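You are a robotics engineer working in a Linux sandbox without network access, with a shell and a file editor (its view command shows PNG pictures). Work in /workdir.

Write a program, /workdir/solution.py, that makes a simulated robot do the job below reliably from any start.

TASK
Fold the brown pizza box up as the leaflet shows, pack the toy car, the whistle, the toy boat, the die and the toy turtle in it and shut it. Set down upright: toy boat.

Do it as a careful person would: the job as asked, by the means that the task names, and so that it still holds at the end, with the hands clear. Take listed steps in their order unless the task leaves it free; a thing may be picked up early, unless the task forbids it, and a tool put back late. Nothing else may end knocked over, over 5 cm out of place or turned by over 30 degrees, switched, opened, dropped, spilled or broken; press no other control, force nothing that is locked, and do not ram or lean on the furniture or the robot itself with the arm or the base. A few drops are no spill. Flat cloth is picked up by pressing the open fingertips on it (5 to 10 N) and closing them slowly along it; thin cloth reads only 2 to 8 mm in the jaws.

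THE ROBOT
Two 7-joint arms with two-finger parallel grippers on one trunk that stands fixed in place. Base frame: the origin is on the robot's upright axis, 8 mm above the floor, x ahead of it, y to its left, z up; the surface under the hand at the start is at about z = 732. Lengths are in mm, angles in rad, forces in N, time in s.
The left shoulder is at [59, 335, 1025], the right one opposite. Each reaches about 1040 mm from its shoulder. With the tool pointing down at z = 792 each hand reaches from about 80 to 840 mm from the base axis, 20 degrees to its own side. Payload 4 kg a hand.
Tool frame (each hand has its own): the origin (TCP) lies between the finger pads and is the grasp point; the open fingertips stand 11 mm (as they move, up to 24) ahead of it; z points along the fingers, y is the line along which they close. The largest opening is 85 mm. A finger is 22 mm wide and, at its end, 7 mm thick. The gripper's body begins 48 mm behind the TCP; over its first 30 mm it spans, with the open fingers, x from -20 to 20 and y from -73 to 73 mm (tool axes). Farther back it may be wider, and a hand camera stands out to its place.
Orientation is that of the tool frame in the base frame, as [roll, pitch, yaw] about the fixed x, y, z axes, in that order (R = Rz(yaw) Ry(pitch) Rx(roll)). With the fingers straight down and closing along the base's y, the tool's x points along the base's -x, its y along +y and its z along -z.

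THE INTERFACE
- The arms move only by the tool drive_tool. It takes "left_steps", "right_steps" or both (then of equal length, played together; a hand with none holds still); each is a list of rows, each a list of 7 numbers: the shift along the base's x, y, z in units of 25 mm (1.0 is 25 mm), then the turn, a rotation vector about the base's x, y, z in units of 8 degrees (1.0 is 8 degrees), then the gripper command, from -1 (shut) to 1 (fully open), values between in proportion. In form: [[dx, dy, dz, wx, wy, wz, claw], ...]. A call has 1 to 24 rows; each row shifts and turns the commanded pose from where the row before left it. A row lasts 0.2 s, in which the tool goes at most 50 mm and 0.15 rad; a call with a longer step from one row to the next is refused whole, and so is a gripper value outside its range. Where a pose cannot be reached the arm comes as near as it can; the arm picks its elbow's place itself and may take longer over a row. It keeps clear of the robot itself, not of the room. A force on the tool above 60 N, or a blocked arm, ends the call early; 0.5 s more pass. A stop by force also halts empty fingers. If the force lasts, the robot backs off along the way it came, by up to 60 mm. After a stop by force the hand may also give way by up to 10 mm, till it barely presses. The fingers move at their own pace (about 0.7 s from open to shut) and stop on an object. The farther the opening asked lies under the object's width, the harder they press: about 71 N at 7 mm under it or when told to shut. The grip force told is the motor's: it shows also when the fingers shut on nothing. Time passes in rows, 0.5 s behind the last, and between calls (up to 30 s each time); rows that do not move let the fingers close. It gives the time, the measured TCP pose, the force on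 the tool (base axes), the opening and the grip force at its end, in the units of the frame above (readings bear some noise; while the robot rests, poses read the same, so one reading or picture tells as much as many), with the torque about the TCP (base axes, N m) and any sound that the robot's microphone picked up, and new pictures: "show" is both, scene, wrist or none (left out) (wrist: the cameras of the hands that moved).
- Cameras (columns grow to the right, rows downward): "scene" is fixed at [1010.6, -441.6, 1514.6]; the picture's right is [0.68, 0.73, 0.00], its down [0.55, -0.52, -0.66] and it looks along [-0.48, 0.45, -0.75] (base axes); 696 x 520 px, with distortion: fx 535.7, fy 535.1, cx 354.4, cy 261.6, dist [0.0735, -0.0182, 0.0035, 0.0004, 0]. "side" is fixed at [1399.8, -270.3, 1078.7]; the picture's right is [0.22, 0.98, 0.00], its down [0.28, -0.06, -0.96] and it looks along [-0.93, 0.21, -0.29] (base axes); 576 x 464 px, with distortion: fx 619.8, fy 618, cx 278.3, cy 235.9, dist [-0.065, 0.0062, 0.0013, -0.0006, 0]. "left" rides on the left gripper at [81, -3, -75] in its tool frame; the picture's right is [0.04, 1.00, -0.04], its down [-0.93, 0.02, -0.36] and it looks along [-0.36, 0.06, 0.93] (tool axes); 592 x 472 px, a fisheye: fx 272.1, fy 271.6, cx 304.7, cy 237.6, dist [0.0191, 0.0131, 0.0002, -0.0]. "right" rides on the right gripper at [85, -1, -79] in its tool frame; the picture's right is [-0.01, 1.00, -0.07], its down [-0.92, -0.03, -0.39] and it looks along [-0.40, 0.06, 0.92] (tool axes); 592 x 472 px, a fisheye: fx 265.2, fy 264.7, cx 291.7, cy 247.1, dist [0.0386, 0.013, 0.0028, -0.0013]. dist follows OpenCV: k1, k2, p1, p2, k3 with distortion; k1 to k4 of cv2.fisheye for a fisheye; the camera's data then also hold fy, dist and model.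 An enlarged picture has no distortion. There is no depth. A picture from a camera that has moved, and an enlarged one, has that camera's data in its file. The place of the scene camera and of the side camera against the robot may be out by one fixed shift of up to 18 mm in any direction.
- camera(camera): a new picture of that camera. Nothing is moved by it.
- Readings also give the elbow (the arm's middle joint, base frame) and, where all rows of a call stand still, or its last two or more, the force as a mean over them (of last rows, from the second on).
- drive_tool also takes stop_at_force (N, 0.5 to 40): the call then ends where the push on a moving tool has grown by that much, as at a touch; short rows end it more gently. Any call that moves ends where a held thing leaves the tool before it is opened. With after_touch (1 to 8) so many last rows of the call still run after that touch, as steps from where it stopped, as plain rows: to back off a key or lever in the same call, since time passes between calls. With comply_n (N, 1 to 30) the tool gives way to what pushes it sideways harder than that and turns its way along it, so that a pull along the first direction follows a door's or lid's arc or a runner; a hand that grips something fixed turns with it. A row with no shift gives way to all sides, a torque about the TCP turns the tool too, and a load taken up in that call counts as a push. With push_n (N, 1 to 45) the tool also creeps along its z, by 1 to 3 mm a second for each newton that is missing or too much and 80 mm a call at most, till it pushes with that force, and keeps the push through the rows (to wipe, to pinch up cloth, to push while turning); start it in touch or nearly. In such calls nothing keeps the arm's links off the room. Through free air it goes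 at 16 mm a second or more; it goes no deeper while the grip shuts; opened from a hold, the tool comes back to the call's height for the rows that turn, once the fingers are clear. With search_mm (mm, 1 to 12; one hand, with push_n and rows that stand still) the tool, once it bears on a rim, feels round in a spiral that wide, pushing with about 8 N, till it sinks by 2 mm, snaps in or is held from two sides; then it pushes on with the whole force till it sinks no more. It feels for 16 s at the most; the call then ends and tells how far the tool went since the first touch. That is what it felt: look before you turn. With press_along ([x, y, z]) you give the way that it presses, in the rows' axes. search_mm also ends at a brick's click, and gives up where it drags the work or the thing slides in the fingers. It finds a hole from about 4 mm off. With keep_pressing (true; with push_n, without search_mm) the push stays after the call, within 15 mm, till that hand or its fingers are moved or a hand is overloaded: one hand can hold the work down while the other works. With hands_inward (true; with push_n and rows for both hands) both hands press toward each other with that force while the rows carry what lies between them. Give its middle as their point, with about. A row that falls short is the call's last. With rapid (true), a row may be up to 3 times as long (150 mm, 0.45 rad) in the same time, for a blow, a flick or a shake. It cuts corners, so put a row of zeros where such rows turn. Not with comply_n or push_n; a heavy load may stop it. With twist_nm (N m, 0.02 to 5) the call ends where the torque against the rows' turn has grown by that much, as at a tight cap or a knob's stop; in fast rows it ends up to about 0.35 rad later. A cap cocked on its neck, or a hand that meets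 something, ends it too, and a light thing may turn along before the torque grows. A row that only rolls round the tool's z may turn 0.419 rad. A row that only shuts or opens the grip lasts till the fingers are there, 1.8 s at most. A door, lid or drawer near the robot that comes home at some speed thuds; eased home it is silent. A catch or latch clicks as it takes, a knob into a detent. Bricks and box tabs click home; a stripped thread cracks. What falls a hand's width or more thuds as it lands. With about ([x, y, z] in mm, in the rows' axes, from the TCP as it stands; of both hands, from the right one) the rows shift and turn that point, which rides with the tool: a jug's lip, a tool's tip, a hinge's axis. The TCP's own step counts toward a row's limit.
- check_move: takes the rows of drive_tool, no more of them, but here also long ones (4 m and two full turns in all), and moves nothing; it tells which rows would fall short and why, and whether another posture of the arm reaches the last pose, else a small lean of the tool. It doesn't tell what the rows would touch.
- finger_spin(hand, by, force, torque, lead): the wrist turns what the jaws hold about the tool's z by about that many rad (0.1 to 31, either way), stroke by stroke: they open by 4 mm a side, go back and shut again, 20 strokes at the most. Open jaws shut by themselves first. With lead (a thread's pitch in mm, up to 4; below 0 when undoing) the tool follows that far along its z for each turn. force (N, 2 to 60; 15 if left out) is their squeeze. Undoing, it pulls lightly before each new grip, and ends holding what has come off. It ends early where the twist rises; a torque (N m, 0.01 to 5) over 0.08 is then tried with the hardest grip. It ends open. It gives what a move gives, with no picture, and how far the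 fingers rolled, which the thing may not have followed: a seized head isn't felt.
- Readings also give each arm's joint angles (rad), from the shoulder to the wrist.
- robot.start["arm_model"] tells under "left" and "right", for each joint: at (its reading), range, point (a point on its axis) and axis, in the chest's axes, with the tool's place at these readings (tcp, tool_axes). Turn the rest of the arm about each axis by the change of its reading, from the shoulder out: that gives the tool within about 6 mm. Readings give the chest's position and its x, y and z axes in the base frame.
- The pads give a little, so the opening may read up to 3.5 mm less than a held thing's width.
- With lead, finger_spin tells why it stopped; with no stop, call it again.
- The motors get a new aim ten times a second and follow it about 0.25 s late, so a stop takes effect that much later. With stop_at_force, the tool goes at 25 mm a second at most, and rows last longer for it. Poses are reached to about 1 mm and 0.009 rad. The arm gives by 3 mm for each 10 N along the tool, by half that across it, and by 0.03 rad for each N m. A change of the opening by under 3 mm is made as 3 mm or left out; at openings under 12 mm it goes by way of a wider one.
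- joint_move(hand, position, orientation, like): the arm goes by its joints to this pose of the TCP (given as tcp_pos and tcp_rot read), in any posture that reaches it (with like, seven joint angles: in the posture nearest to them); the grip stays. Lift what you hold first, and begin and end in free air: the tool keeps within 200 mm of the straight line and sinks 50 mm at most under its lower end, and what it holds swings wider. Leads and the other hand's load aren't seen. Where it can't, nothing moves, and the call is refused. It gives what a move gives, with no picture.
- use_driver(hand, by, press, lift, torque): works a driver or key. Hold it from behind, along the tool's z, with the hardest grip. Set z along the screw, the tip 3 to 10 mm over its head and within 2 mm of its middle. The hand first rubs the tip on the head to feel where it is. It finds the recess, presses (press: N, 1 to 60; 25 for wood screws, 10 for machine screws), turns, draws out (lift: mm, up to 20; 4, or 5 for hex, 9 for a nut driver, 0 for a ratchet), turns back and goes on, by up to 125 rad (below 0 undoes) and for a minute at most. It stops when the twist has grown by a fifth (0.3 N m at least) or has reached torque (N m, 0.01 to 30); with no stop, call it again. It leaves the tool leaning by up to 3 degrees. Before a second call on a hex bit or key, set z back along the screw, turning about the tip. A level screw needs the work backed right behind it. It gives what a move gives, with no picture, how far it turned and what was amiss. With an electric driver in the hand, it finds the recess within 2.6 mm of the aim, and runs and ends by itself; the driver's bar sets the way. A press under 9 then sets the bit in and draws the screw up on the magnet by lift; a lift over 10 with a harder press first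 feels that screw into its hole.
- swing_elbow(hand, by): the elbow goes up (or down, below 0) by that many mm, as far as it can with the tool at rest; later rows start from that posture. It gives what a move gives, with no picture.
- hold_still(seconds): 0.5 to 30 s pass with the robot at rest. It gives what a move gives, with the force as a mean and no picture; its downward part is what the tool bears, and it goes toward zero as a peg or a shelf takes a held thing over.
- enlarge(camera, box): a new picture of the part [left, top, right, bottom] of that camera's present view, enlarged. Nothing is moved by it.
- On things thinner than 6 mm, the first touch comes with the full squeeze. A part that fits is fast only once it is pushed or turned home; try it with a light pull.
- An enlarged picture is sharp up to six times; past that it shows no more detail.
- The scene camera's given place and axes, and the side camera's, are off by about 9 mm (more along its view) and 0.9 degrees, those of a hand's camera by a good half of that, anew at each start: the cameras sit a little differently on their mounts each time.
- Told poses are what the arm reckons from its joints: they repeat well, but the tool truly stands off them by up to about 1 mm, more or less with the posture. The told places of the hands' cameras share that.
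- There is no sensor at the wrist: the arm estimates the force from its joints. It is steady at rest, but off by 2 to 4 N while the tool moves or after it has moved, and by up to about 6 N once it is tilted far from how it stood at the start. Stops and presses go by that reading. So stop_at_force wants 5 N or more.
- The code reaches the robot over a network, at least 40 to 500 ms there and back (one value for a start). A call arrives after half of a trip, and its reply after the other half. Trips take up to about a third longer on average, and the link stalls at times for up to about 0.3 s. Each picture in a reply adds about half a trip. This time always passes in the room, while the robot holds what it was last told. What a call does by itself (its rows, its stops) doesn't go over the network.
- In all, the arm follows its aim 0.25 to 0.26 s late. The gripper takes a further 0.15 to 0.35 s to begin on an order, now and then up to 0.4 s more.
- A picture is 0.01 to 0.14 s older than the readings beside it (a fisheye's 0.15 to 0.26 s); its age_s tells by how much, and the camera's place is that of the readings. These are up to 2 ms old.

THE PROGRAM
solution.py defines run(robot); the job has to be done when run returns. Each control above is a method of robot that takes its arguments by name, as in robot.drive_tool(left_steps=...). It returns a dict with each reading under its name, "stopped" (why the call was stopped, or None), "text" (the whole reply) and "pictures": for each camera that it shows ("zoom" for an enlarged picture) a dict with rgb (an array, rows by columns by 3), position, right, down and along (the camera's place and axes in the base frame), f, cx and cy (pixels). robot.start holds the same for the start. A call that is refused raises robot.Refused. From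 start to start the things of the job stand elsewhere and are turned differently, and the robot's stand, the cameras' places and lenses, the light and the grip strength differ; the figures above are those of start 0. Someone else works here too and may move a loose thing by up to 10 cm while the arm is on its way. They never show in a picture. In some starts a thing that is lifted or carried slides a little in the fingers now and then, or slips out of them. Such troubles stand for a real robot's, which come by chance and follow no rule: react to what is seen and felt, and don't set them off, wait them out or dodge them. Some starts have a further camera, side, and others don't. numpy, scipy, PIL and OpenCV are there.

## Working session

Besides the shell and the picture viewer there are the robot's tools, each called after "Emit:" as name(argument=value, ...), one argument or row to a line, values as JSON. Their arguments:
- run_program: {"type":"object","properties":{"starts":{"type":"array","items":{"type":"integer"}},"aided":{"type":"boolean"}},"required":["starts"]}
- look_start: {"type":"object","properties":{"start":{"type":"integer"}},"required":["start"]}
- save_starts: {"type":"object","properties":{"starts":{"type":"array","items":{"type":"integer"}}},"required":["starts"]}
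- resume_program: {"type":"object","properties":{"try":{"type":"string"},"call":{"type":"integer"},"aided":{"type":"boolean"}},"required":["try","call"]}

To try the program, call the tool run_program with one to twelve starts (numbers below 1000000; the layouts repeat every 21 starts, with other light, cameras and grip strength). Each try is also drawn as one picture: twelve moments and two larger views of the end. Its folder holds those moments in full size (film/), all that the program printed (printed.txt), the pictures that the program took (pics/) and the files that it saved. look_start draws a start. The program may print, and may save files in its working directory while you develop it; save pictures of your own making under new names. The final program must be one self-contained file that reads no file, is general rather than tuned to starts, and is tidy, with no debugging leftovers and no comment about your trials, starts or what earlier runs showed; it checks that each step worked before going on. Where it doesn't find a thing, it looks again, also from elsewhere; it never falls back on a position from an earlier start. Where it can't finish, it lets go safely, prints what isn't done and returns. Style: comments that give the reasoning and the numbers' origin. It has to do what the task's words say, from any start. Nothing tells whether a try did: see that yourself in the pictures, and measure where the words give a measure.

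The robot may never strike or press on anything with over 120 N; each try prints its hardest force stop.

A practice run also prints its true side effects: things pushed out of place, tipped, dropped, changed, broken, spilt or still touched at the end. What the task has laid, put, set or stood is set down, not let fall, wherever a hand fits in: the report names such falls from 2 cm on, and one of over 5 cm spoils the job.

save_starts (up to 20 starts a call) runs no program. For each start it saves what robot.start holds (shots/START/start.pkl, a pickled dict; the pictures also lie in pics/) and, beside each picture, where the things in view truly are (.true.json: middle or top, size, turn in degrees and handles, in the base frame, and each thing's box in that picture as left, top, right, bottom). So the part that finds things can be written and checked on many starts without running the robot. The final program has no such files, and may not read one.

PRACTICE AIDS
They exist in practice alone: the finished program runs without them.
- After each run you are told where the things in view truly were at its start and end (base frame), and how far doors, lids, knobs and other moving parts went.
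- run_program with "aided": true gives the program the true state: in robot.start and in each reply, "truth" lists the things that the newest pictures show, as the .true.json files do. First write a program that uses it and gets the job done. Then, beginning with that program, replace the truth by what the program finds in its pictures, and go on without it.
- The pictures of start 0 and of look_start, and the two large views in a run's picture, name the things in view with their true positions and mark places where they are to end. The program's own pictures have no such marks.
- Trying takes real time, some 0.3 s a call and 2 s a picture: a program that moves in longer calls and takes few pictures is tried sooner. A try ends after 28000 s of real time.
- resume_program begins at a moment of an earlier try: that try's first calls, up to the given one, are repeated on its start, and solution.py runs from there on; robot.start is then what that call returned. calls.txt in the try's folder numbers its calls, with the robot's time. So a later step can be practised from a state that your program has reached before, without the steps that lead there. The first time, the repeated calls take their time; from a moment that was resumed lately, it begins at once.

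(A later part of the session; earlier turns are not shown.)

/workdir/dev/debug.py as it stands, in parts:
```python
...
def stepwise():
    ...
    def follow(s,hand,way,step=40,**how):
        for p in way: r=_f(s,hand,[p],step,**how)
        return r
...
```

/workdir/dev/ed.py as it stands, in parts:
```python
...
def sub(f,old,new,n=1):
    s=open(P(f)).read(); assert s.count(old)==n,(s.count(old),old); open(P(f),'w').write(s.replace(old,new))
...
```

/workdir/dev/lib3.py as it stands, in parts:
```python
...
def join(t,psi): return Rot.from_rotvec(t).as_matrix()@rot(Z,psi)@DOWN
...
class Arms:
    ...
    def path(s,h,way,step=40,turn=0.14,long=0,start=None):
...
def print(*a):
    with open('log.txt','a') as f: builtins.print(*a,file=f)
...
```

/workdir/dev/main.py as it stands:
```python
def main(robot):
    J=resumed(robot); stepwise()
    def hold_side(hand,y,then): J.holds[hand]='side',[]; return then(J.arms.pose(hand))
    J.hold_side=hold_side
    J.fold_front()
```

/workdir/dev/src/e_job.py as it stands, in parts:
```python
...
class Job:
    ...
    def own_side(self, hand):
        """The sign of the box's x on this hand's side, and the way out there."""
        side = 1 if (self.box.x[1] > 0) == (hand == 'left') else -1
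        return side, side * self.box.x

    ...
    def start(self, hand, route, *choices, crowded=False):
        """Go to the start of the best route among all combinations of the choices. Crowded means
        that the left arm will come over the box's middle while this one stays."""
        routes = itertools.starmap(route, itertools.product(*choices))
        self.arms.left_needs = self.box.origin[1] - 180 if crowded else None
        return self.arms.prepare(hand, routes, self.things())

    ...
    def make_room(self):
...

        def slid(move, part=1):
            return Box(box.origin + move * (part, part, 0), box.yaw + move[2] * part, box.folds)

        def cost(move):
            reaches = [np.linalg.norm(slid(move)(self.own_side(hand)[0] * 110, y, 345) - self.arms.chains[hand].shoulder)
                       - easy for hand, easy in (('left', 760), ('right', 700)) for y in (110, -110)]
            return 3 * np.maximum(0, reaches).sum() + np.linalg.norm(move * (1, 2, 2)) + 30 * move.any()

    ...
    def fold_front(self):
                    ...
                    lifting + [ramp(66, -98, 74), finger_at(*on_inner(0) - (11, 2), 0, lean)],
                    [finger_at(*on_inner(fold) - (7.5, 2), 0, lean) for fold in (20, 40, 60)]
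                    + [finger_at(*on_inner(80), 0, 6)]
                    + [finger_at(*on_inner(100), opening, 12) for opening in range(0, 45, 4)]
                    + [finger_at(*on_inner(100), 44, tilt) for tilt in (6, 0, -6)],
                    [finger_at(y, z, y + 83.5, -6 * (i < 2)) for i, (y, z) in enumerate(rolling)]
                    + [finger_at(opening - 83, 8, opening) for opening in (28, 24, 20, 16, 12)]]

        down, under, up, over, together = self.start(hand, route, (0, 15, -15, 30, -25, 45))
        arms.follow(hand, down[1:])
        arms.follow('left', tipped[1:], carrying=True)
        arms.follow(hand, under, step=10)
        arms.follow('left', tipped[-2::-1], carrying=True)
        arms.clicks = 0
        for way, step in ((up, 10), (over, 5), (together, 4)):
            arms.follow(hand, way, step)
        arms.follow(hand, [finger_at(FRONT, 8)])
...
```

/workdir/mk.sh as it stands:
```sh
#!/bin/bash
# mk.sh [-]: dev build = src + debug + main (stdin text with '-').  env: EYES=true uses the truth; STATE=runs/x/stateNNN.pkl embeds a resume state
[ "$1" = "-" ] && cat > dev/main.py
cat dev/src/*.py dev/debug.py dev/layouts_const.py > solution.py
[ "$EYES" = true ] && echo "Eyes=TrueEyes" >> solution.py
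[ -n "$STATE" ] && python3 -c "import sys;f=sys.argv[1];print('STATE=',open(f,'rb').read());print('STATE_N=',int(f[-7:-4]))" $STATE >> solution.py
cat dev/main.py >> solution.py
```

```bash
cd /workdir && grep -v plan runs/035*/log.txt | sed -n 13,32p | cut -c1-230
```

```text
  [138] fold_front l [82.7 30.1 21.2] err [ 1.2 -0.3 -0.1] F [4.5 1.7 1.9] oF [-4. -3. -1.] g 3.2 box[591, -146, 755] 124 t3 fr=12 ri=4 in=2 s+=92 fe+=85 be+=91 fe-=85 be-=89
  [139] fold_front l [82.2 28.9 15.4] err [ 0.7 -1.1  1.4] F [4.2 1.5 3.2] oF [-5. -1. -2.] g 3.2 box[592, -146, 750] 124 t3 fr=17 ri=5 in=3 ba=1 s+=92 fe+=86 be+=91 fe-=84 be-=89
  [140] fold_front r [ -69. -164.   18.] err [-3.  -0.3 -0.8] F [-5.3 -3.5 -2.9] oF [4. 2. 3.] g 0.0 box[591, -146, 749] 124 t3 fr=25 ri=5 in=3 ba=1 s+=92 fe+=86 be+=91 s-=76 fe-=84
  [141] fold_front r [ -69.  -157.4   26.6] err [-3.  -0.7  0.3] F [-5.6 -1.  -2.3] oF [5. 2. 3.] g 0.0 box[590, -147, 749] 124 t3 fr=33 ri=5 in=3 ba=1 s+=92 fe+=88 be+=91 s-=76 fe-=84
  [142] fold_front r [ -69.4 -150.2   33.2] err [-3.4 -1.5  0.5] F [-4.1 -3.5 -0.9] oF [5. 2. 3.] g 0.0 box[590, -147, 748] 124 t3 fr=42 ri=5 in=3 ba=1 s+=92 fe+=88 be+=91 s-=76 fe-=84
  [143] fold_front r [ -69.3 -141.    39.1] err [-3.3 -1.2  1. ] F [-5.6 -3.3 -1.8] oF [5. 2. 3.] g 0.0 box[590, -147, 748] 124 t3 fr=52 ri=5 in=3 ba=1 s+=92 fe+=88 be+=91 s-=76 fe-=84
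  [144] fold_front r [ -69.2 -131.5   43.8] err [-3.2 -1.2  1.7] F [-3.5 -3.1  0.6] oF [5. 3. 3.] g 0.0 box[589, -147, 747] 124 t3 fr=62 ri=5 in=3 s+=92 fe+=89 be+=91 s-=76 fe-=84
  [145] fold_front r [ -69.3 -121.9   47.1] err [-3.3 -1.7  2.2] F [-4.4 -2.   1.5] oF [5. 2. 3.] g 0.0 box[589, -147, 747] 124 t2 fr=70 ri=5 in=3 s+=92 fe+=89 be+=91 s-=76 fe-=84
  [146] fold_front r [ -69.9 -111.4   48.1] err [-3.9 -1.5  1.8] F [-5.9 -3.2  1.6] oF [4. 2. 2.] g 0.0 box[589, -147, 746] 123 t2 fr=81 ri=4 in=2 s+=92 fe+=89 be+=91 s-=76 fe-=87
  [147] fold_front r [ -67.2 -113.5   73.6] err [-1.2 -1.4 -0.4] F [-2.3 -1.6 -2. ] oF [3. 2. 1.] g 0.0 box[591, -148, 749] 123 t3 fr=81 ri=3 in=2 ba=1 s+=92 fe+=89 be+=91 s-=76 fe-=87
  [148] fold_front r [-43.5 -93.9  73.5] err [ 0.5  0.1 -0. ] F [-1.4  0.1 -0.2] oF [1. 2. 1.] g 0.0 box[590, -149, 744] 123 t0 fr=87 ri=5 in=4 s+=90 fe+=89 be+=91 s-=76 fe-=89
  [149] fold_front r [-44.4 -80.5  72.4] err [-0.4 -0.7  0.2] F [ 0.1 -2.9 -1. ] oF [0. 2. 1.] g 0.0 box[590, -150, 744] 122 t0 fr=91 ri=10 in=8 s+=90 fe+=90 be+=91 s-=76 fe-=92
  [150] fold_front r [-43.9 -72.3  69. ] err [ 0.1 -2.3  1.5] F [ 0.  -4.   1.9] oF [1. 2. 1.] g 0.0 box[589, -150, 744] 122 t0 fr=91 ri=19 in=12 s+=90 fe+=105 be+=91 s-=76 fe-=94
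  [151] fold_front r [-44.  -64.4  63.3] err [ 0.  -1.9  3.5] F [ 1.5 -3.1  1.1] oF [1. 3. 1.] g 0.0 box[589, -150, 744] 122 t0 fr=92 ri=34 in=13 s+=90 fe+=108 be+=91 s-=76 fe-=98
  [152] fold_front r [-42.9 -55.7  58.4] err [ 1.1 -5.4  6.3] F [-0.4 -6.5  6.1] oF [3. 4. 1.] g 0.0 box[587, -150, 744] 122 t0 fr=92 ri=39 in=23 s+=90 fe+=116 be+=91 s-=77 fe-=100
  [153] fold_front r [-42.7 -53.5  50.1] err [ 1.3 -4.5  8.7] F [ 1.5 -2.9 10. ] oF [3. 5. 1.] g 0.0 box[587, -150, 744] 122 t0 fr=92 ri=32 in=59 s+=90 fe+=112 be+=91 s-=78 fe-=97
  [154] fold_front r [-42.8 -53.8  49.2] err [ 1.2 -2.8  7.3] F [ 2.2  1.  10.6] oF [2. 5. 0.] g 0.0 box[588, -150, 744] 122 t0 fr=91 ri=34 in=60 s+=90 fe+=103 be+=91 s-=78 fe-=97
  [155] fold_front r [-43.  -54.9  48.2] err [ 1.  -1.9  6. ] F [ 1.3 -0.2  7. ] oF [ 2.  4. -0.] g 8.3 box[588, -150, 744] 122 t0 fr=91 ri=35 in=61 s+=90 fe+=102 be+=91 s-=79 fe-=97
  [156] fold_front r [-43.5 -56.3  47.8] err [ 0.5 -1.4  5.1] F [-0.2  1.8  9.4] oF [ 2.  4. -0.] g 12.4 box[588, -150, 744] 122 t0 fr=91 ri=36 in=62 s+=90 fe+=90 be+=91 s-=80 fe-=96
  [157] fold_front r [-43.4 -57.9  47.9] err [ 0.6 -1.   4.9] F [ 0.9 -1.   6.8] oF [ 1.  4. -0.] g 15.6 box[588, -150, 744] 122 t0 fr=90 ri=38 in=61 s+=90 fe+=90 be+=91 s-=80 fe-=94
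```

```bash
cd /workdir && sed -i 's/        for p in way: r=_f(s,hand,\[p\],step,\*\*how)/        r=False\n        for p in way: r=_f(s,hand,[p],step,**how)/' dev/debug.py; grep -v plan runs/035*/log.txt | sed -n '1,12p;42,70p' | cut -c1-230
```

```text
LOOK 125 241s box[591, -148, 744] 123 t0 s+=90 fe+=85 be+=91 s-=86 fe-=84 be-=89
  [127] fold_front r [-115.2 -168.8   70.8] err [-0.2  0.4  0.8] F [-1.4 -1.  -0.1] oF [ 0. -0.  2.] g 0.0 box[591, -148, 744] 123 t0 s+=90 fe+=85 be+=91 fe-=84 be-=89
  [128] fold_front r [-104.5 -169.3   12.3] err [ 0.5 -0.2  0.3] F [-1.1  0.6 -0.5] oF [ 0. -0.  1.] g 0.0 box[591, -148, 744] 123 t0 s+=90 fe+=85 be+=91 fe-=84 be-=89
  [129] fold_front l [80.9 29.6 21.2] err [-0.6 -0.9 -0.1] F [ 0.1 -0.9 -0.5] oF [-2.  1. -1.] g 2.7 box[591, -149, 749] 123 t2 s+=88 fe+=85 be+=91 fe-=84 be-=89
  [130] fold_front l [81.8 30.2 28.2] err [ 0.3 -0.9 -0.3] F [ 1.2 -1.4 -0.3] oF [-2.  1. -1.] g 2.7 box[590, -148, 755] 123 t4 ba=1 s+=86 fe+=85 be+=91 fe-=84 be-=89
  [131] fold_front l [81.6 31.8 35.6] err [ 0.1 -0.2 -0.1] F [ 0.1 -1.1 -0.5] oF [-2.  1. -1.] g 2.7 box[589, -148, 760] 123 t7 ba=1 s+=85 fe+=85 be+=91 fe-=84 be-=89
  [132] fold_front l [81.3 32.2 42. ] err [-0.2 -0.8 -1. ] F [ 0.8 -0.9  0.1] oF [-2.  1. -1.] g 2.7 box[590, -148, 766] 124 t9 ba=1 s+=83 fe+=85 be+=91 fe-=84 be-=89
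  [133] fold_front l [81.4 33.1 50.4] err [-0.1 -1.1  0.3] F [ 1.  -0.5 -0.6] oF [-2.  1. -1.] g 2.7 box[589, -148, 772] 124 t11 ba=2 s+=82 fe+=85 be+=91 fe-=84 be-=89
  [134] fold_front r [ -68.2 -169.5   12.4] err [-2.2 -0.4  0.4] F [-3.8 -2.   1.1] oF [ 4.  2. -1.] g 0.0 box[588, -146, 772] 125 t11 ba=2 s+=82 fe+=85 be+=91 fe-=84 be-=89
  [135] fold_front l [83.5 33.5 42.1] err [ 2.   0.5 -0.9] F [4.3 1.9 1.4] oF [-3. -1. -1.] g 3.2 box[588, -146, 769] 125 t8 fr=2 ba=1 s+=86 fe+=85 be+=91 fe-=90 be-=89
  [136] fold_front l [83.5 32.7 35. ] err [ 2.   0.8 -0.8] F [5.2 2.8 0. ] oF [-4. -2.  1.] g 3.2 box[588, -146, 766] 124 t5 fr=3 ri=1 s+=89 fe+=85 be+=91 fe-=99 be-=89
  [137] fold_front l [83.3 31.3 28. ] err [ 1.8  0.2 -0.5] F [4.7 2.9 0.2] oF [-5. -3. -1.] g 3.2 box[589, -146, 763] 124 t4 fr=5 ri=1 ba=-1 s+=92 fe+=85 be+=91 fe-=108 be-=89
  [167] fold_front r [-44.1 -71.4  42.7] err [-0.1 -0.5  3.5] F [0.4 2.6 5.5] oF [0. 3. 0.] g 44.9 box[589, -150, 744] 122 t0 fr=91 ri=39 in=61 s+=90 fe+=90 be+=91 s-=80 fe-=95
  [168] fold_front r [-43.8 -67.2  40.9] err [ 0.2 -0.9  3.9] F [0.5 0.8 5.9] oF [0. 2. 0.] g 35.2 box[589, -150, 744] 122 t0 fr=91 ri=39 in=68 s+=90 fe+=90 be+=91 s-=81 fe-=95
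  [169] fold_front r [-44.  -66.9  39.5] err [ 0.  -0.6  5.4] F [ 0.2 -0.5  5.4] oF [ 0.  2. -0.] g 35.2 box[589, -150, 744] 122 t0 fr=91 ri=39 in=71 s+=90 fe+=90 be+=91 s-=81 fe-=95
  [170] fold_front r [-43.8 -66.7  38.4] err [ 0.2 -0.2  5.3] F [-0.8  0.2  6.5] oF [-0.  2.  0.] g 35.2 box[589, -150, 744] 122 t0 fr=90 ri=37 in=79 s+=90 fe+=90 be+=91 s-=81 fe-=94
  [171] fold_front r [-43.9 -67.5  35. ] err [ 0.1 -0.8  4.8] F [-0.8  0.9  6.8] oF [0. 2. 0.] g 33.2 box[590, -150, 744] 122 t0 fr=87 ri=38 in=89 s+=90 fe+=89 be+=91 s-=82 fe-=89
  [172] fold_front r [-43.8 -67.3  33.3] err [ 0.2 -0.2  5.6] F [-0.4  1.9  7.2] oF [-0.  2.  0.] g 33.7 box[590, -150, 744] 122 t0 fr=88 ri=38 in=93 s+=90 fe+=89 be+=91 s-=82 fe-=89
  [173] fold_front r [-43.7 -66.9  31.1] err [0.3 0.7 5.8] F [1.4 2.8 8.1] oF [-0.  1.  0.] g 33.7 box[590, -150, 744] 122 t0 fr=88 ri=38 in=97 s+=90 fe+=89 be+=91 s-=83 fe-=89
  [174] fold_front r [-43.8 -67.5  28.9] err [0.2 0.7 5.9] F [2.9 3.6 8.6] oF [-1.  1.  0.] g 32.0 box[590, -150, 744] 122 t0 fr=88 ri=39 in=103 s+=90 fe+=89 be+=91 s-=84 fe-=89
   ! stopped in row 1 (right hand): the held thing left the tool; the commanded pose is now the measured one
  [175] fold_front r [-44.  -69.   29.9] err [ 0.   0.  -0.1] F [-1.1 -0.1  3.2] oF [0. 1. 1.] g 28.4 box[590, -150, 744] 122 t0 fr=88 ri=37 in=104 s+=90 fe+=89 be+=91 s-=84 fe-=89
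  [176] fold_front r [-44.1 -68.7  18.6] err [-0.1  1.1 -0. ] F [0.4 1.8 3.9] oF [1. 1. 1.] g 28.1 box[590, -150, 744] 122 t0 fr=89 ri=37 in=110 s+=90 fe+=90 be+=91 s-=85 fe-=89
  [177] fold_front r [-44.  -69.   16.8] err [-0.   1.7  0.2] F [1.1 1.9 5.4] oF [1. 1. 1.] g 25.2 box[590, -149, 744] 122 t0 fr=89 ri=38 in=113 s+=90 fe+=90 be+=91 s-=85 fe-=89
  [178] fold_front r [-43.8 -68.6   5.9] err [ 0.2  0.4 -2.1] F [-1.1  2.2  1.1] oF [ 1. -0.  0.] g 28.4 box[591, -149, 744] 123 t0 fr=89 ri=35 in=114 s+=90 fe+=90 be+=91 s-=85 fe-=89
  [179] fold_front r [-43.9 -70.7   5.8] err [ 0.1  0.3 -2.2] F [0.9 1.3 2. ] oF [ 1. -1.  2.] g 24.0 box[591, -149, 744] 123 t0 fr=90 ri=34 in=122 s+=90 fe+=90 be+=91 s-=86 fe-=90
  [180] fold_front r [-44.1 -73.1   5.8] err [-0.1 -0.1 -2.2] F [-1.4  0.6  1.5] oF [ 0. -0.  1.] g 15.1 box[590, -150, 744] 123 t0 fr=91 ri=44 in=126 s+=90 fe+=90 be+=91 s-=86 fe-=90
   ! stopped in row 1 (right hand): the held thing left the tool; the commanded pose is now the measured one
  [181] fold_front r [-43.8 -74.1   6.2] err [-0.  0.  0.] F [0.9 3.9 2.4] oF [ 1. -1. -0.] g 16.3 box[591, -149, 744] 123 t0 fr=90 ri=47 in=121 s+=90 fe+=90 be+=91 s-=87 fe-=90
  [182] fold_front r [-44.1 -76.6   7.6] err [-0.1  0.4 -0.4] F [-1.1  0.5 -0.3] oF [ 1. -3.  1.] g 12.8 box[591, -148, 745] 123 t1 fr=91 ri=50 in=124 s+=90 fe+=90 be+=91 s-=87 fe-=90
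  [183] fold_front r [-43.8 -78.    7.4] err [ 0.2  0.  -0.6] F [-0.1  4.1 -0.1] oF [-0. -2.  2.] g 9.2 box[591, -149, 745] 123 t1 fr=91 ri=56 in=123 s+=90 fe+=90 be+=91 s-=87 fe-=90
  [184] pinch<fold_front r [-43.8 -78.    7.5] err [ 0.2 -0.  -0.5] F [-0.2  3.7 -0.1] oF [-0. -2.  1.] g 9.2 box[591, -149, 745] 123 t1 fr=91 ri=57 in=122 s+=90 fe+=90 be+=91 s-=87 fe-=90
  [185] pinch<fold_front r [-43.8 -78.    7.4] err [ 0.2 -0.  -0.6] F [-0.3  3.6  0. ] oF [-0. -2.  2.] g 9.2 box[591, -149, 745] 123 t1 fr=91 ri=58 in=122 s+=90 fe+=90 be+=91 s-=87 fe-=90
  [186] draw_back<fold_front r [-43.9 -77.6   8.7] err [0.1 0.4 0.7] F [-0.2  2.9 -0.4] oF [-0. -3.  1.] g 29.9 box[592, -148, 744] 123 t0 fr=89 ri=47 in=113 s+=90 fe+=90 be+=91 s-=87 fe-=89
  [187] draw_back<fold_front r [-43.9 -77.5   8.5] err [0.1 0.5 0.5] F [-0.7  2.8 -0.2] oF [-0. -3.  1.] g 29.9 box[591, -148, 744] 123 t0 fr=89 ri=47 in=114 s+=90 fe+=90 be+=91 s-=87 fe-=89
  [188] draw_back<fold_front r [-53.  -78.6  77.8] err [-0.4 -0.6  0.4] F [ 0.3 -0.2 -1.3] oF [0. 0. 0.] g 29.9 box[590, -149, 744] 122 t0 fr=52 ri=30 in=72 s+=90 fe+=87 be+=91 s-=86 fe-=84
  [189] fold_front r [-44.4 -77.6  78. ] err [-0.4  0.4 -0. ] F [-0.3  0.4 -0.5] oF [-0. -0. -0.] g 0.0 box[591, -149, 744] 122 t0 fr=52 ri=30 in=72 s+=90 fe+=87 be+=91 s-=86 fe-=84
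  [190] fold_front r [-43.6 -78.1  52.7] err [ 0.4 -0.1  0.7] F [ 1.2 -1.3  0. ] oF [ 0. -0. -0.] g 0.0 box[590, -149, 744] 122 t0 fr=50 ri=33 in=80 s+=90 fe+=87 be+=91 s-=86 fe-=84
  [191] fold_front r [-44.4 -79.6  47.2] err [-0.4 -1.6 12.2] F [ 1.8  4.  16.2] oF [-1. -1. -0.] g 0.0 box[591, -149, 744] 122 t0 fr=48 ri=34 in=87 s+=90 fe+=86 be+=91 s-=86 fe-=83
  [192] fold_front r [-44.1 -77.9  95.4] err [-0.1  0.1  0.4] F [-1.6 -0.6 -0.3] oF [ 0. -0.  0.] g 0.0 box[591, -149, 744] 123 t0 fr=51 ri=30 in=72 s+=90 fe+=87 be+=91 s-=86 fe-=84
```

```bash
cd /workdir && cat dev/ed.py && cd dev && python3 - <<'E'
from ed import *
sub('e','''            reaches = [np.linalg.norm(slid(move)(self.own_side(hand)[0] * 110, y, 345) - self.arms.chains[hand].shoulder)
                       - easy for hand, easy in (('left', 760), ('right', 700)) for y in (110, -110)]
''','''            reaches = [np.linalg.norm(slid(move)(self.own_side(hand)[0] * x, y, z) - self.arms.chains[hand].shoulder)
                       - easy for hand, x, y, z, easy in wrists]
''')
sub('e','''        def slid(move, part=1):''','''        # Where the wrists will be for the ears and the front wall, and how far they reach with ease.
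        wrists = [('left', 110, 110, 345, 760), ('left', 110, -110, 345, 760), ('right', 110, 110, 345, 700),
                  ('right', 110, -110, 345, 700), ('right', 335, -85, 250, 715)]

        def slid(move, part=1):''')
sub('e','(0, 15, -15, 30, -25, 45))','(0, 15, -15, 24, -25))')
E
cd .. && export OMP_NUM_THREADS=1 && : > dev/main.py && EYES=true ./mk.sh && python3 dev/fake.py | cut -c1-250; for i in $(seq 0 20); do echo $i $(grep -h "plan room\|plan fold_front" /tmp/fake$i/log.txt | sed 's/cpu.*//; s/ *plan//; s/grasp//'); done
```

```text
"""tiny helper: sub(file, old, new); func(file, name, newtext) replaces a def (any indent)"""
import re
def P(f): return f if f.startswith('/') else '/workdir/dev/'+({'a':'src/a_head.py','b':'src/b_box.py','c':'src/c_arms.py','d':'src/d_eyes.py','e':'src/e_job.py'}.get(f,f))
def sub(f,old,new,n=1):
    s=open(P(f)).read(); assert s.count(old)==n,(s.count(old),old); open(P(f),'w').write(s.replace(old,new))
def func(f,name,new):
    s=open(P(f)).read(); m=list(re.finditer(r'^( *)def '+name+r'\(.*\n(?:(?:\1 .*)?\n)*',s,re.M)); assert len(m)==1,(name,len(m)); m=m[0]
    tail=len(m.group(0))-len(m.group(0).rstrip('\n'))
    open(P(f),'w').write(s[:m.start()]+(new.strip('\n')+'\n'*tail if new.strip() else '')+s[m.end():])
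0 607s 322 calls cpu 4 ok | 
1 605s 319 calls cpu 4 ok | 
2 621s 325 calls cpu 4 ok | 
3 604s 318 calls cpu 3 ok | 
4 598s 319 calls cpu 4 ok | pack_toy<pack right 8
5 609s 324 calls cpu 4 ok | 
6 613s 323 calls cpu 4 ok | 
7 614s 326 calls cpu 3 ok | 
8 618s 330 calls cpu 4 ok | pack_toy<pack right 8
9 600s 319 calls cpu 4 ok | 
10 536s 292 calls cpu 5 Failed('the right hand has no clear way') pack:1133 > pack_toy:1120 | pack_toy<pack right 5; FAILED pack_toy<pack right the
    why 0 work fing=11@6 /12 travel  /32 arm j6=4@32 elb=19@37 /44
    why 1 work  /12 travel  /32 arm j6=3@31 elb=19@38 /44
11 616s 331 calls cpu 4 ok | 
12 635s 333 calls cpu 5 ok | 
13 622s 326 calls cpu 4 ok | 
14 636s 329 calls cpu 5 ok | 
15 602s 320 calls cpu 4 ok | 
16 601s 321 calls cpu 3 ok | 
17 492s 262 calls cpu 3 Failed('the right hand has no clear way') pack:1133 > pack_toy:1113 | FAILED pack_toy<pack right the
18 621s 321 calls cpu 4 ok | 
19 615s 329 calls cpu 4 ok | 
20 612s 328 calls cpu 4 ok | 
0 room [0 0 0] score 20 fold_front right score 20 rank 1 rows 6 swing 0
1 room [0 0 0] score 20 fold_front right score 17 rank 1 rows 7 swing 0
2 room [0 0 0] score 20 fold_front right score 17 rank 2 rows 7 swing 0
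3 room [0 0 0] score 20 fold_front right score 17 rank 1 rows 7 swing 0
4 room [0 0 0] score 20 fold_front right score 17 rank 2 rows 7 swing 0
5 room [0 0 0] score 20 fold_front right score 20 rank 1 rows 6 swing 0
6 room [0 0 0] score 20 fold_front right score 20 rank 1 rows 6 swing 0
7 room [-25 0 0] score 20 fold_front right score 20 rank 1 rows 6 swing 0
8 room [ 0 -12 8] score 20 fold_front right score 17 rank 1 rows 7 swing 0
9 room [0 0 0] score 20 fold_front right score 20 rank 1 rows 6 swing 0
10 room [-50 0 0] score 20 fold_front right score 15 rank 1 rows 7 swing 2
11 room [0 0 0] score 20 fold_front right score 20 rank 1 rows 7 swing 0
12 room [-25 0 -24] score 20 fold_front right score 14 rank 1 rows 7 swing 1
13 room [0 0 0] score 20 fold_front right score 20 rank 1 rows 6 swing 0
14 room [ 0 0 32] score 20 fold_front right score 12 rank 4 rows 6 swing 0
15 room [0 0 0] score 20 fold_front right score 17 rank 2 rows 7 swing 0
16 room [0 0 0] score 20 fold_front right score 20 rank 1 rows 6 swing 0
17 room [0 0 0] score 20 fold_front right score 16 rank 3 rows 6 swing 0
18 room [0 0 0] score 20 fold_front right score 17 rank 2 rows 7 swing 0
19 room [0 0 8] score 20 fold_front right score 16 rank 3 rows 6 swing 0
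20 room [-50 -12 -8] score 20 fold_front right score 17 rank 1 rows 7 swing 0
```

```bash
cd /workdir && cat > dev/data.py <<'E'
import pickle,glob,cv2,numpy as np
def load(f):
    d=pickle.load(open(f,'rb'))
    for p in d['pics'].values():
        p['rgb']=cv2.imdecode(p.pop('png'),1)
    return d
def looks(run,tag=None):
    for f in sorted(glob.glob(f'/workdir/runs/{run}/look*.pkl')):
        d=load(f); d['n']=int(f[-7:-4])
        if tag is None or d['tag']==tag: yield d
def tile(ims,cols,w,out):
    h=int(w*0.78); T=[cv2.resize(i,(w,h),interpolation=cv2.INTER_AREA) for i in ims]
    T+=[np.zeros_like(T[0])]*(-len(T)%cols)
    cv2.imwrite('/workdir/v/'+out,np.vstack([np.hstack(T[i:i+cols]) for i in range(0,len(T),cols)])[:,:,::-1])
E
python3 - <<'E'
import sys; sys.path.insert(0,'dev')
from data import *
L=list(looks('034_start0'))
print([(d['n'],d['tag']) for d in L])
print({k:v for k,v in L[3]['pics']['scene'].items() if k!='rgb'},L[3]['pics']['scene']['rgb'].shape)
print({k:v for k,v in L[3]['pics']['left'].items() if k!='rgb'})
ims=[list(d['pics'].values())[0]['rgb'] for d in L if d['tag']=='view']
for d in L:
    if d['tag']=='look' and d['n'] in (25,61,99,131): ims+=[d['pics'][c]['rgb'] for c in ('left','right','scene')]
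tile(ims,3,440,'m1.png')
ims=[]
for d in L:
    if d['tag']=='look' and d['n'] in (152,175,206,297,323): ims+=[d['pics'][c]['rgb'] for c in ('left','right','scene')]
tile(ims,3,440,'m2.png')
E
```

```text
[(7, 'view'), (10, 'view'), (17, 'view'), (25, 'look'), (37, 'look'), (39, 'toys'), (49, 'look'), (61, 'look'), (79, 'look'), (99, 'look'), (109, 'look'), (131, 'look'), (152, 'look'), (165, 'look'), (175, 'look'), (196, 'look'), (206, 'look'), (212, 'look'), (217, 'toys'), (227, 'toys'), (231, 'toys'), (241, 'toys'), (245, 'toys'), (256, 'toys'), (262, 'toys'), (272, 'toys'), (278, 'toys'), (288, 'toys'), (297, 'look'), (323, 'look')]
{'position': array([1010.6, -441.6, 1514.6]), 'right': array([0.6834, 0.73  , 0.    ]), 'down': array([ 0.5503, -0.5151, -0.6571]), 'along': array([-0.4797,  0.4491, -0.7538]), 'f': 943.1, 'cx': 352.9, 'cy': 129.7, 'age_s': 0.053} (517, 696, 3)
{'position': array([559.3,   4.1, 794.1]), 'right': array([0.9645, 0.2622, 0.0318]), 'down': array([ 0.1576, -0.6678,  0.7274]), 'along': array([ 0.2119, -0.6966, -0.6854]), 'f': 272.1, 'cx': 304.7, 'cy': 237.6, 'fy': 271.6, 'dist': array([ 0.0191,  0.0131,  0.0002, -0.    ]), 'model': 'fisheye', 'age_s': 0.233}
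```

View /workdir/v/m1.png

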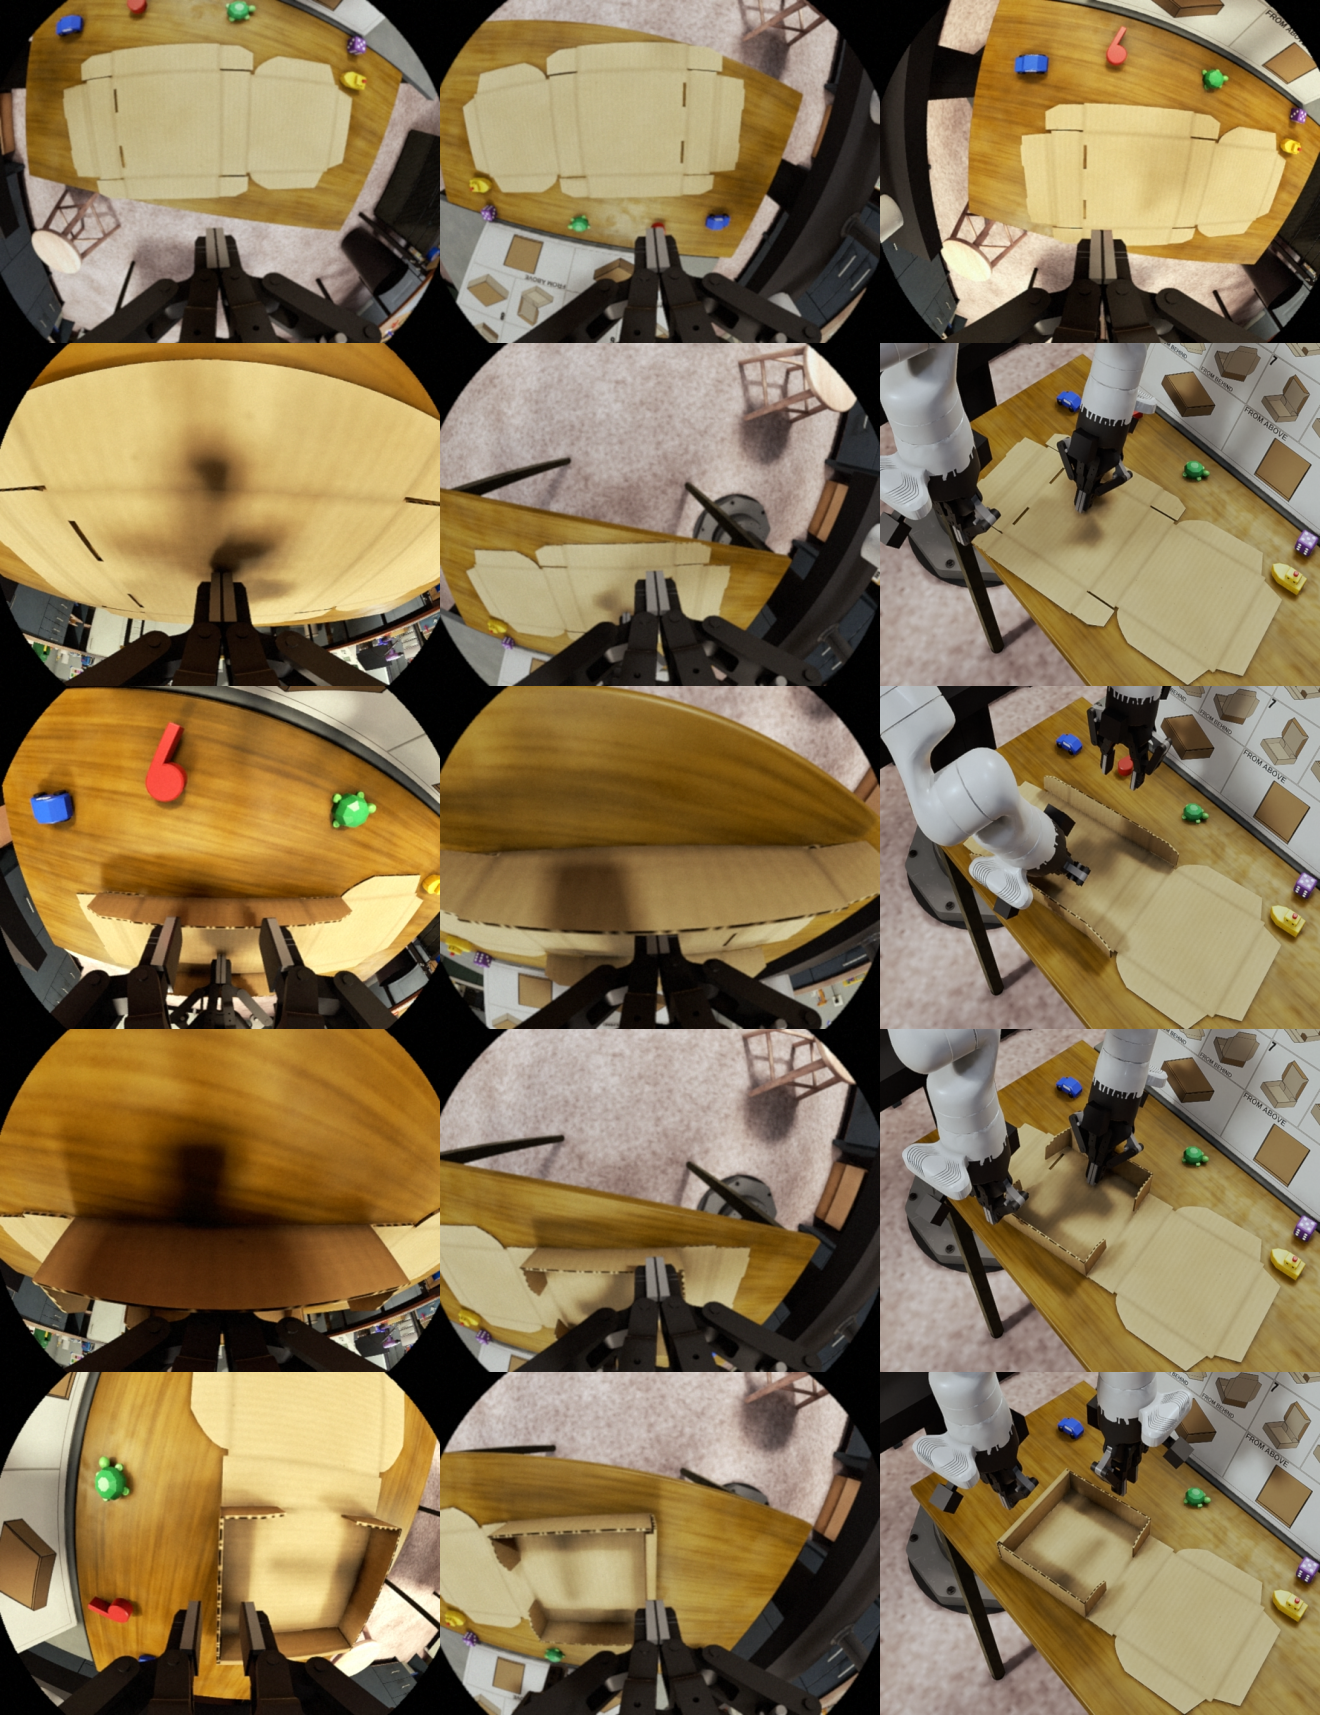

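View /workdir/v/m2.png

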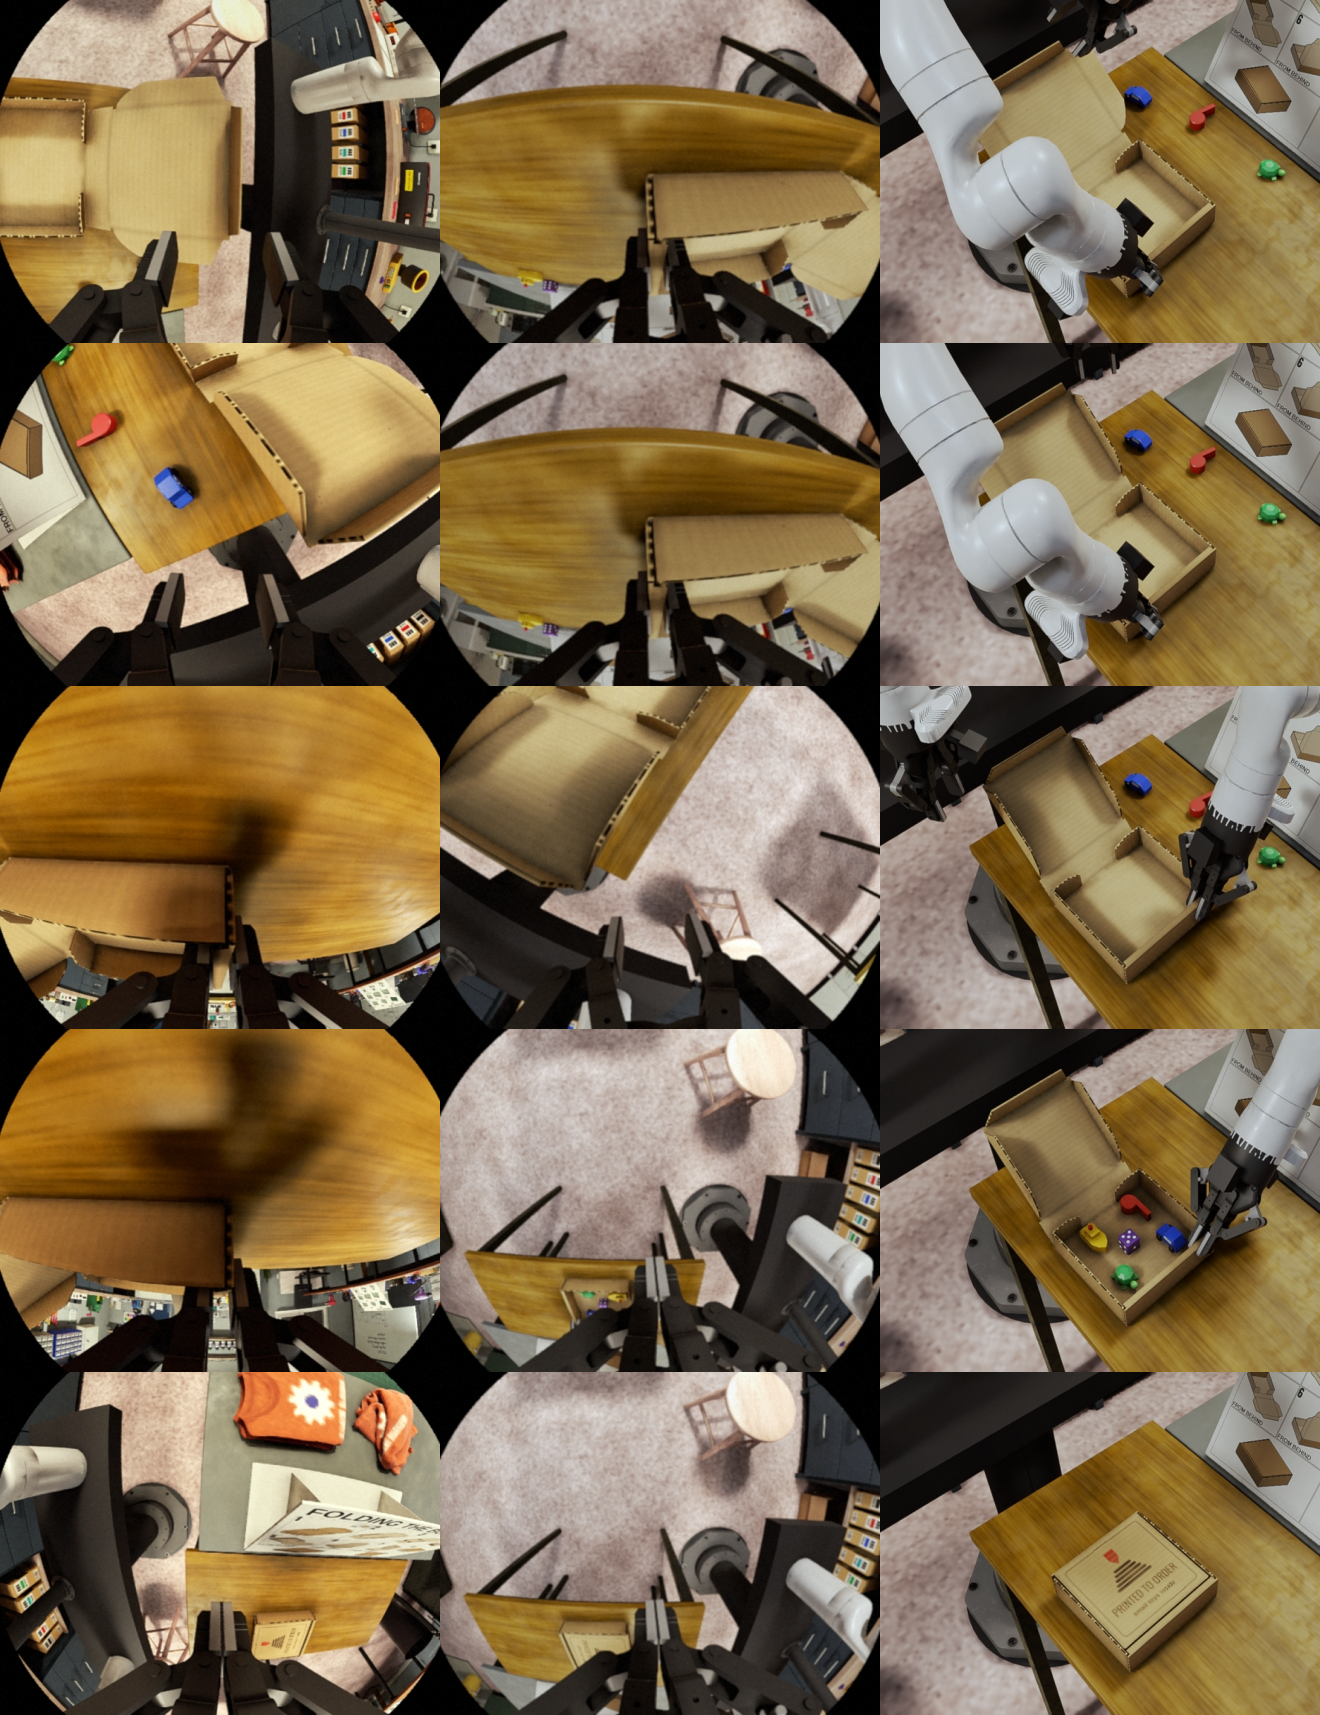

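```bash
cd /workdir && python3 - <<'E'
import pickle,json,os,numpy as np
S={}
for i in range(40):
    s=pickle.load(open(f'shots/{i}/start.pkl','rb')); P=s['pictures']; T={}
    for c in P: T.update({t['name']:t for t in json.load(open(f'shots/{i}/pics/000_{c}.true.json'))['things']})
    print(i,' '.join(f"{c[:2]}:{str(p.get('model'))[:3]} {p['rgb'].shape[1]}/{p['f']:.0f}" for c,p in sorted(P.items())),np.round(P['scene']['position']).astype(int),[T[n]['tilt'] for n in ('toy car','whistle','toy boat','die','toy turtle') if n in T],T['brown pizza box']['foot_top_z'][0])
    for n,t in T.items():
        if 'size' in t: S.setdefault(n,[]).append(t['size'])
for n,v in S.items():
    if 'pizza' in n or n in ('toy car','whistle','toy boat','die','toy turtle','box leaflet'): print(n,np.min(v,0),np.max(v,0))
print(T['toy boat'])
E
```

```text
0 le:fis 592/272 ri:fis 592/265 sc:rad 696/536 si:rad 576/620 [1011 -442 1515] [0, 0, 0, 0, 0] 732.0
1 le:fis 592/274 ri:fis 592/301 sc:rad 696/502 si:rad 576/629 [1066 -290 1491] [0, 0, 0, 0, 0] 746.0
2 le:fis 592/267 ri:fis 592/283 sc:rad 696/611 si:rad 576/611 [ 966 -248 1464] [0, 0, 0, 0, 0] 737.0
3 le:fis 592/260 ri:fis 592/252 sc:rad 696/633 si:rad 576/558 [1068 -426 1466] [0, 0, 0, 0, 0] 749.0
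4 le:fis 592/256 ri:fis 592/282 sc:rad 696/505 si:rad 576/546 [ 891 -342 1525] [0, 0, 0, 0, 0] 737.0
5 le:fis 592/274 ri:fis 592/286 sc:rad 696/705 si:rad 576/617 [1281 -630 1658] [0, 0, 0, 0, 0] 731.0
6 le:fis 592/277 ri:fis 592/245 sc:rad 696/558 si:rad 576/636 [1204 -110 1476] [0, 0, 0, 0, 0] 740.0
7 le:fis 592/262 ri:fis 592/260 sc:rad 696/594 si:rad 576/629 [1078 -336 1432] [0, 0, 0, 0, 0] 733.0
8 le:fis 592/260 ri:fis 592/271 sc:rad 696/698 si:rad 576/617 [1344 -608 1529] [0, 0, 0, 0, 0] 741.0
9 le:fis 592/264 ri:fis 592/262 sc:rad 696/553 si:rad 576/519 [1144 -264 1508] [0, 0, 0, 0, 0] 737.0
10 le:fis 592/256 ri:fis 592/267 sc:rad 696/705 si:rad 576/620 [1306 -674 1713] [0, 0, 0, 0, 0] 735.0
11 le:fis 592/267 ri:fis 592/261 sc:rad 696/571 si:rad 576/611 [ 912 -389 1534] [0, 0, 0, 0, 0] 738.0
12 le:fis 592/264 ri:fis 592/284 sc:rad 696/698 si:rad 576/523 [1502 -404 1681] [0, 0, 0, 0, 0] 742.0
13 le:fis 592/262 ri:fis 592/254 sc:rad 696/608 si:rad 576/559 [1250 -314 1314] [0, 0, 0, 0, 0] 739.0
14 le:fis 592/267 ri:fis 592/246 sc:rad 696/503 si:rad 576/611 [1159 -606 1335] [0, 0, 0, 0, 0] 730.0
15 le:fis 592/283 ri:fis 592/252 sc:rad 696/566 si:rad 576/534 [1007 -523 1442] [0, 0, 0, 0, 0] 732.0
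16 le:fis 592/250 ri:fis 592/249 sc:rad 696/556 si:rad 576/611 [  23 -130 1438] [0, 0, 0, 0, 0] 749.0
17 le:fis 592/273 ri:fis 592/255 sc:rad 696/698 si:rad 576/557 [1228 -627 1804] [0, 0, 0, 0, 0] 731.0
18 le:fis 592/250 ri:fis 592/266 sc:rad 696/542 si:rad 576/629 [1063 -220 1522] [0, 0, 0, 0, 0] 732.0
19 le:fis 592/282 ri:fis 592/264 sc:rad 696/576 si:rad 576/524 [ -46 -276 1405] [0, 0, 0, 0, 0] 735.0
20 le:fis 592/246 ri:fis 592/283 sc:rad 696/615 si:rad 576/623 [1094 -363 1453] [0, 0, 0, 0, 0] 731.0
21 le:fis 592/250 ri:fis 592/288 sc:rad 696/587 si:rad 576/636 [1181 -319 1420] [0, 0, 0, 0, 0] 732.0
22 le:fis 592/257 ri:fis 592/295 sc:rad 696/712 si:rad 576/563 [1165 -535 1769] [0, 0, 0, 0, 0] 746.0
23 le:fis 592/277 ri:fis 592/263 sc:rad 696/684 si:rad 576/611 [1002 -436 1402] [0, 0, 0, 0, 0] 737.0
24 le:fis 592/283 ri:fis 592/280 sc:rad 696/557 si:rad 576/536 [1048 -512 1470] [0, 0, 0, 0, 0] 749.0
25 le:fis 592/294 ri:fis 592/278 sc:rad 696/684 si:rad 576/599 [1303 -610 1530] [0, 0, 0, 0, 0] 737.0
26 le:fis 592/276 ri:fis 592/248 sc:rad 696/656 si:rad 576/623 [1145 -487 1315] [0, 0, 0, 0, 0] 731.0
27 le:fis 592/252 ri:fis 592/281 sc:rad 696/586 si:rad 576/623 [1313  -83 1360] [0, 0, 0, 0, 0] 740.0
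28 le:fis 592/268 ri:fis 592/262 sc:rad 696/601 si:rad 576/617 [1006 -304 1509] [0, 0, 0, 0, 0] 733.0
29 le:fis 592/281 ri:fis 592/255 sc:rad 696/691 si:rad 576/617 [1081 -420 1384] [0, 0, 0, 0, 0] 741.0
30 le:fis 592/250 ri:fis 592/256 sc:rad 696/562 si:rad 576/605 [1189 -352 1436] [0, 0, 0, 0, 0] 737.0
31 le:fis 592/253 ri:fis 592/251 sc:rad 696/703 si:rad 576/617 [1269 -407 1314] [0, 0, 0, 0, 0] 735.0
32 le:fis 592/261 ri:fis 592/252 sc:rad 696/698 si:rad 576/611 [1168 -804 1613] [0, 0, 0, 0, 0] 738.0
33 le:fis 592/284 ri:fis 592/279 sc:rad 696/691 si:rad 576/563 [1357 -594 1734] [0, 0, 0, 0, 0] 742.0
34 le:fis 592/258 ri:fis 592/257 sc:rad 696/684 si:rad 576/575 [1221 -396 1833] [0, 0, 0, 0, 0] 739.0
35 le:fis 592/277 ri:fis 592/265 sc:rad 696/689 si:rad 576/623 [1323 -502 1810] [0, 0, 0, 0, 0] 730.0
36 le:fis 592/267 ri:fis 592/258 sc:rad 696/557 si:rad 576/574 [  10 -270 1437] [0, 0, 0, 0, 0] 732.0
37 le:fis 592/258 ri:fis 592/283 sc:rad 696/512 si:rad 576/617 [1041 -236 1482] [0, 0, 0, 0, 0] 749.0
38 le:fis 592/290 ri:fis 592/250 sc:rad 696/510 si:rad 576/569 [1062 -343 1575] [0, 0, 0, 0, 0] 731.0
39 le:fis 592/256 ri:fis 592/241 sc:rad 696/595 si:rad 576/636 [ 953 -314 1550] [0, 0, 0, 0, 0] 732.0
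brown pizza box [163. 163.   3.] [163. 163.   3.]
toy car [44. 26. 20.] [52. 30. 23.]
brown pizza box inside [136. 126.] [136. 126.]
whistle [47. 23. 17.] [54. 27. 19.]
toy boat [46. 24. 26.] [54. 28. 30.]
die [22. 22. 22.] [26. 26. 26.]
toy turtle [42. 28. 18.] [47. 32. 21.]
box leaflet [420. 193. 265.] [420. 193. 265.]
{'name': 'toy boat', 'centre': [302.0, -48.0, 746.0], 'size': [48.0, 25.0, 27.0], 'yaw': 120.0, 'tilt': 0, 'foot_top_z': [732.0, 759.0], 'box': [214, 222, 232, 237]}
```

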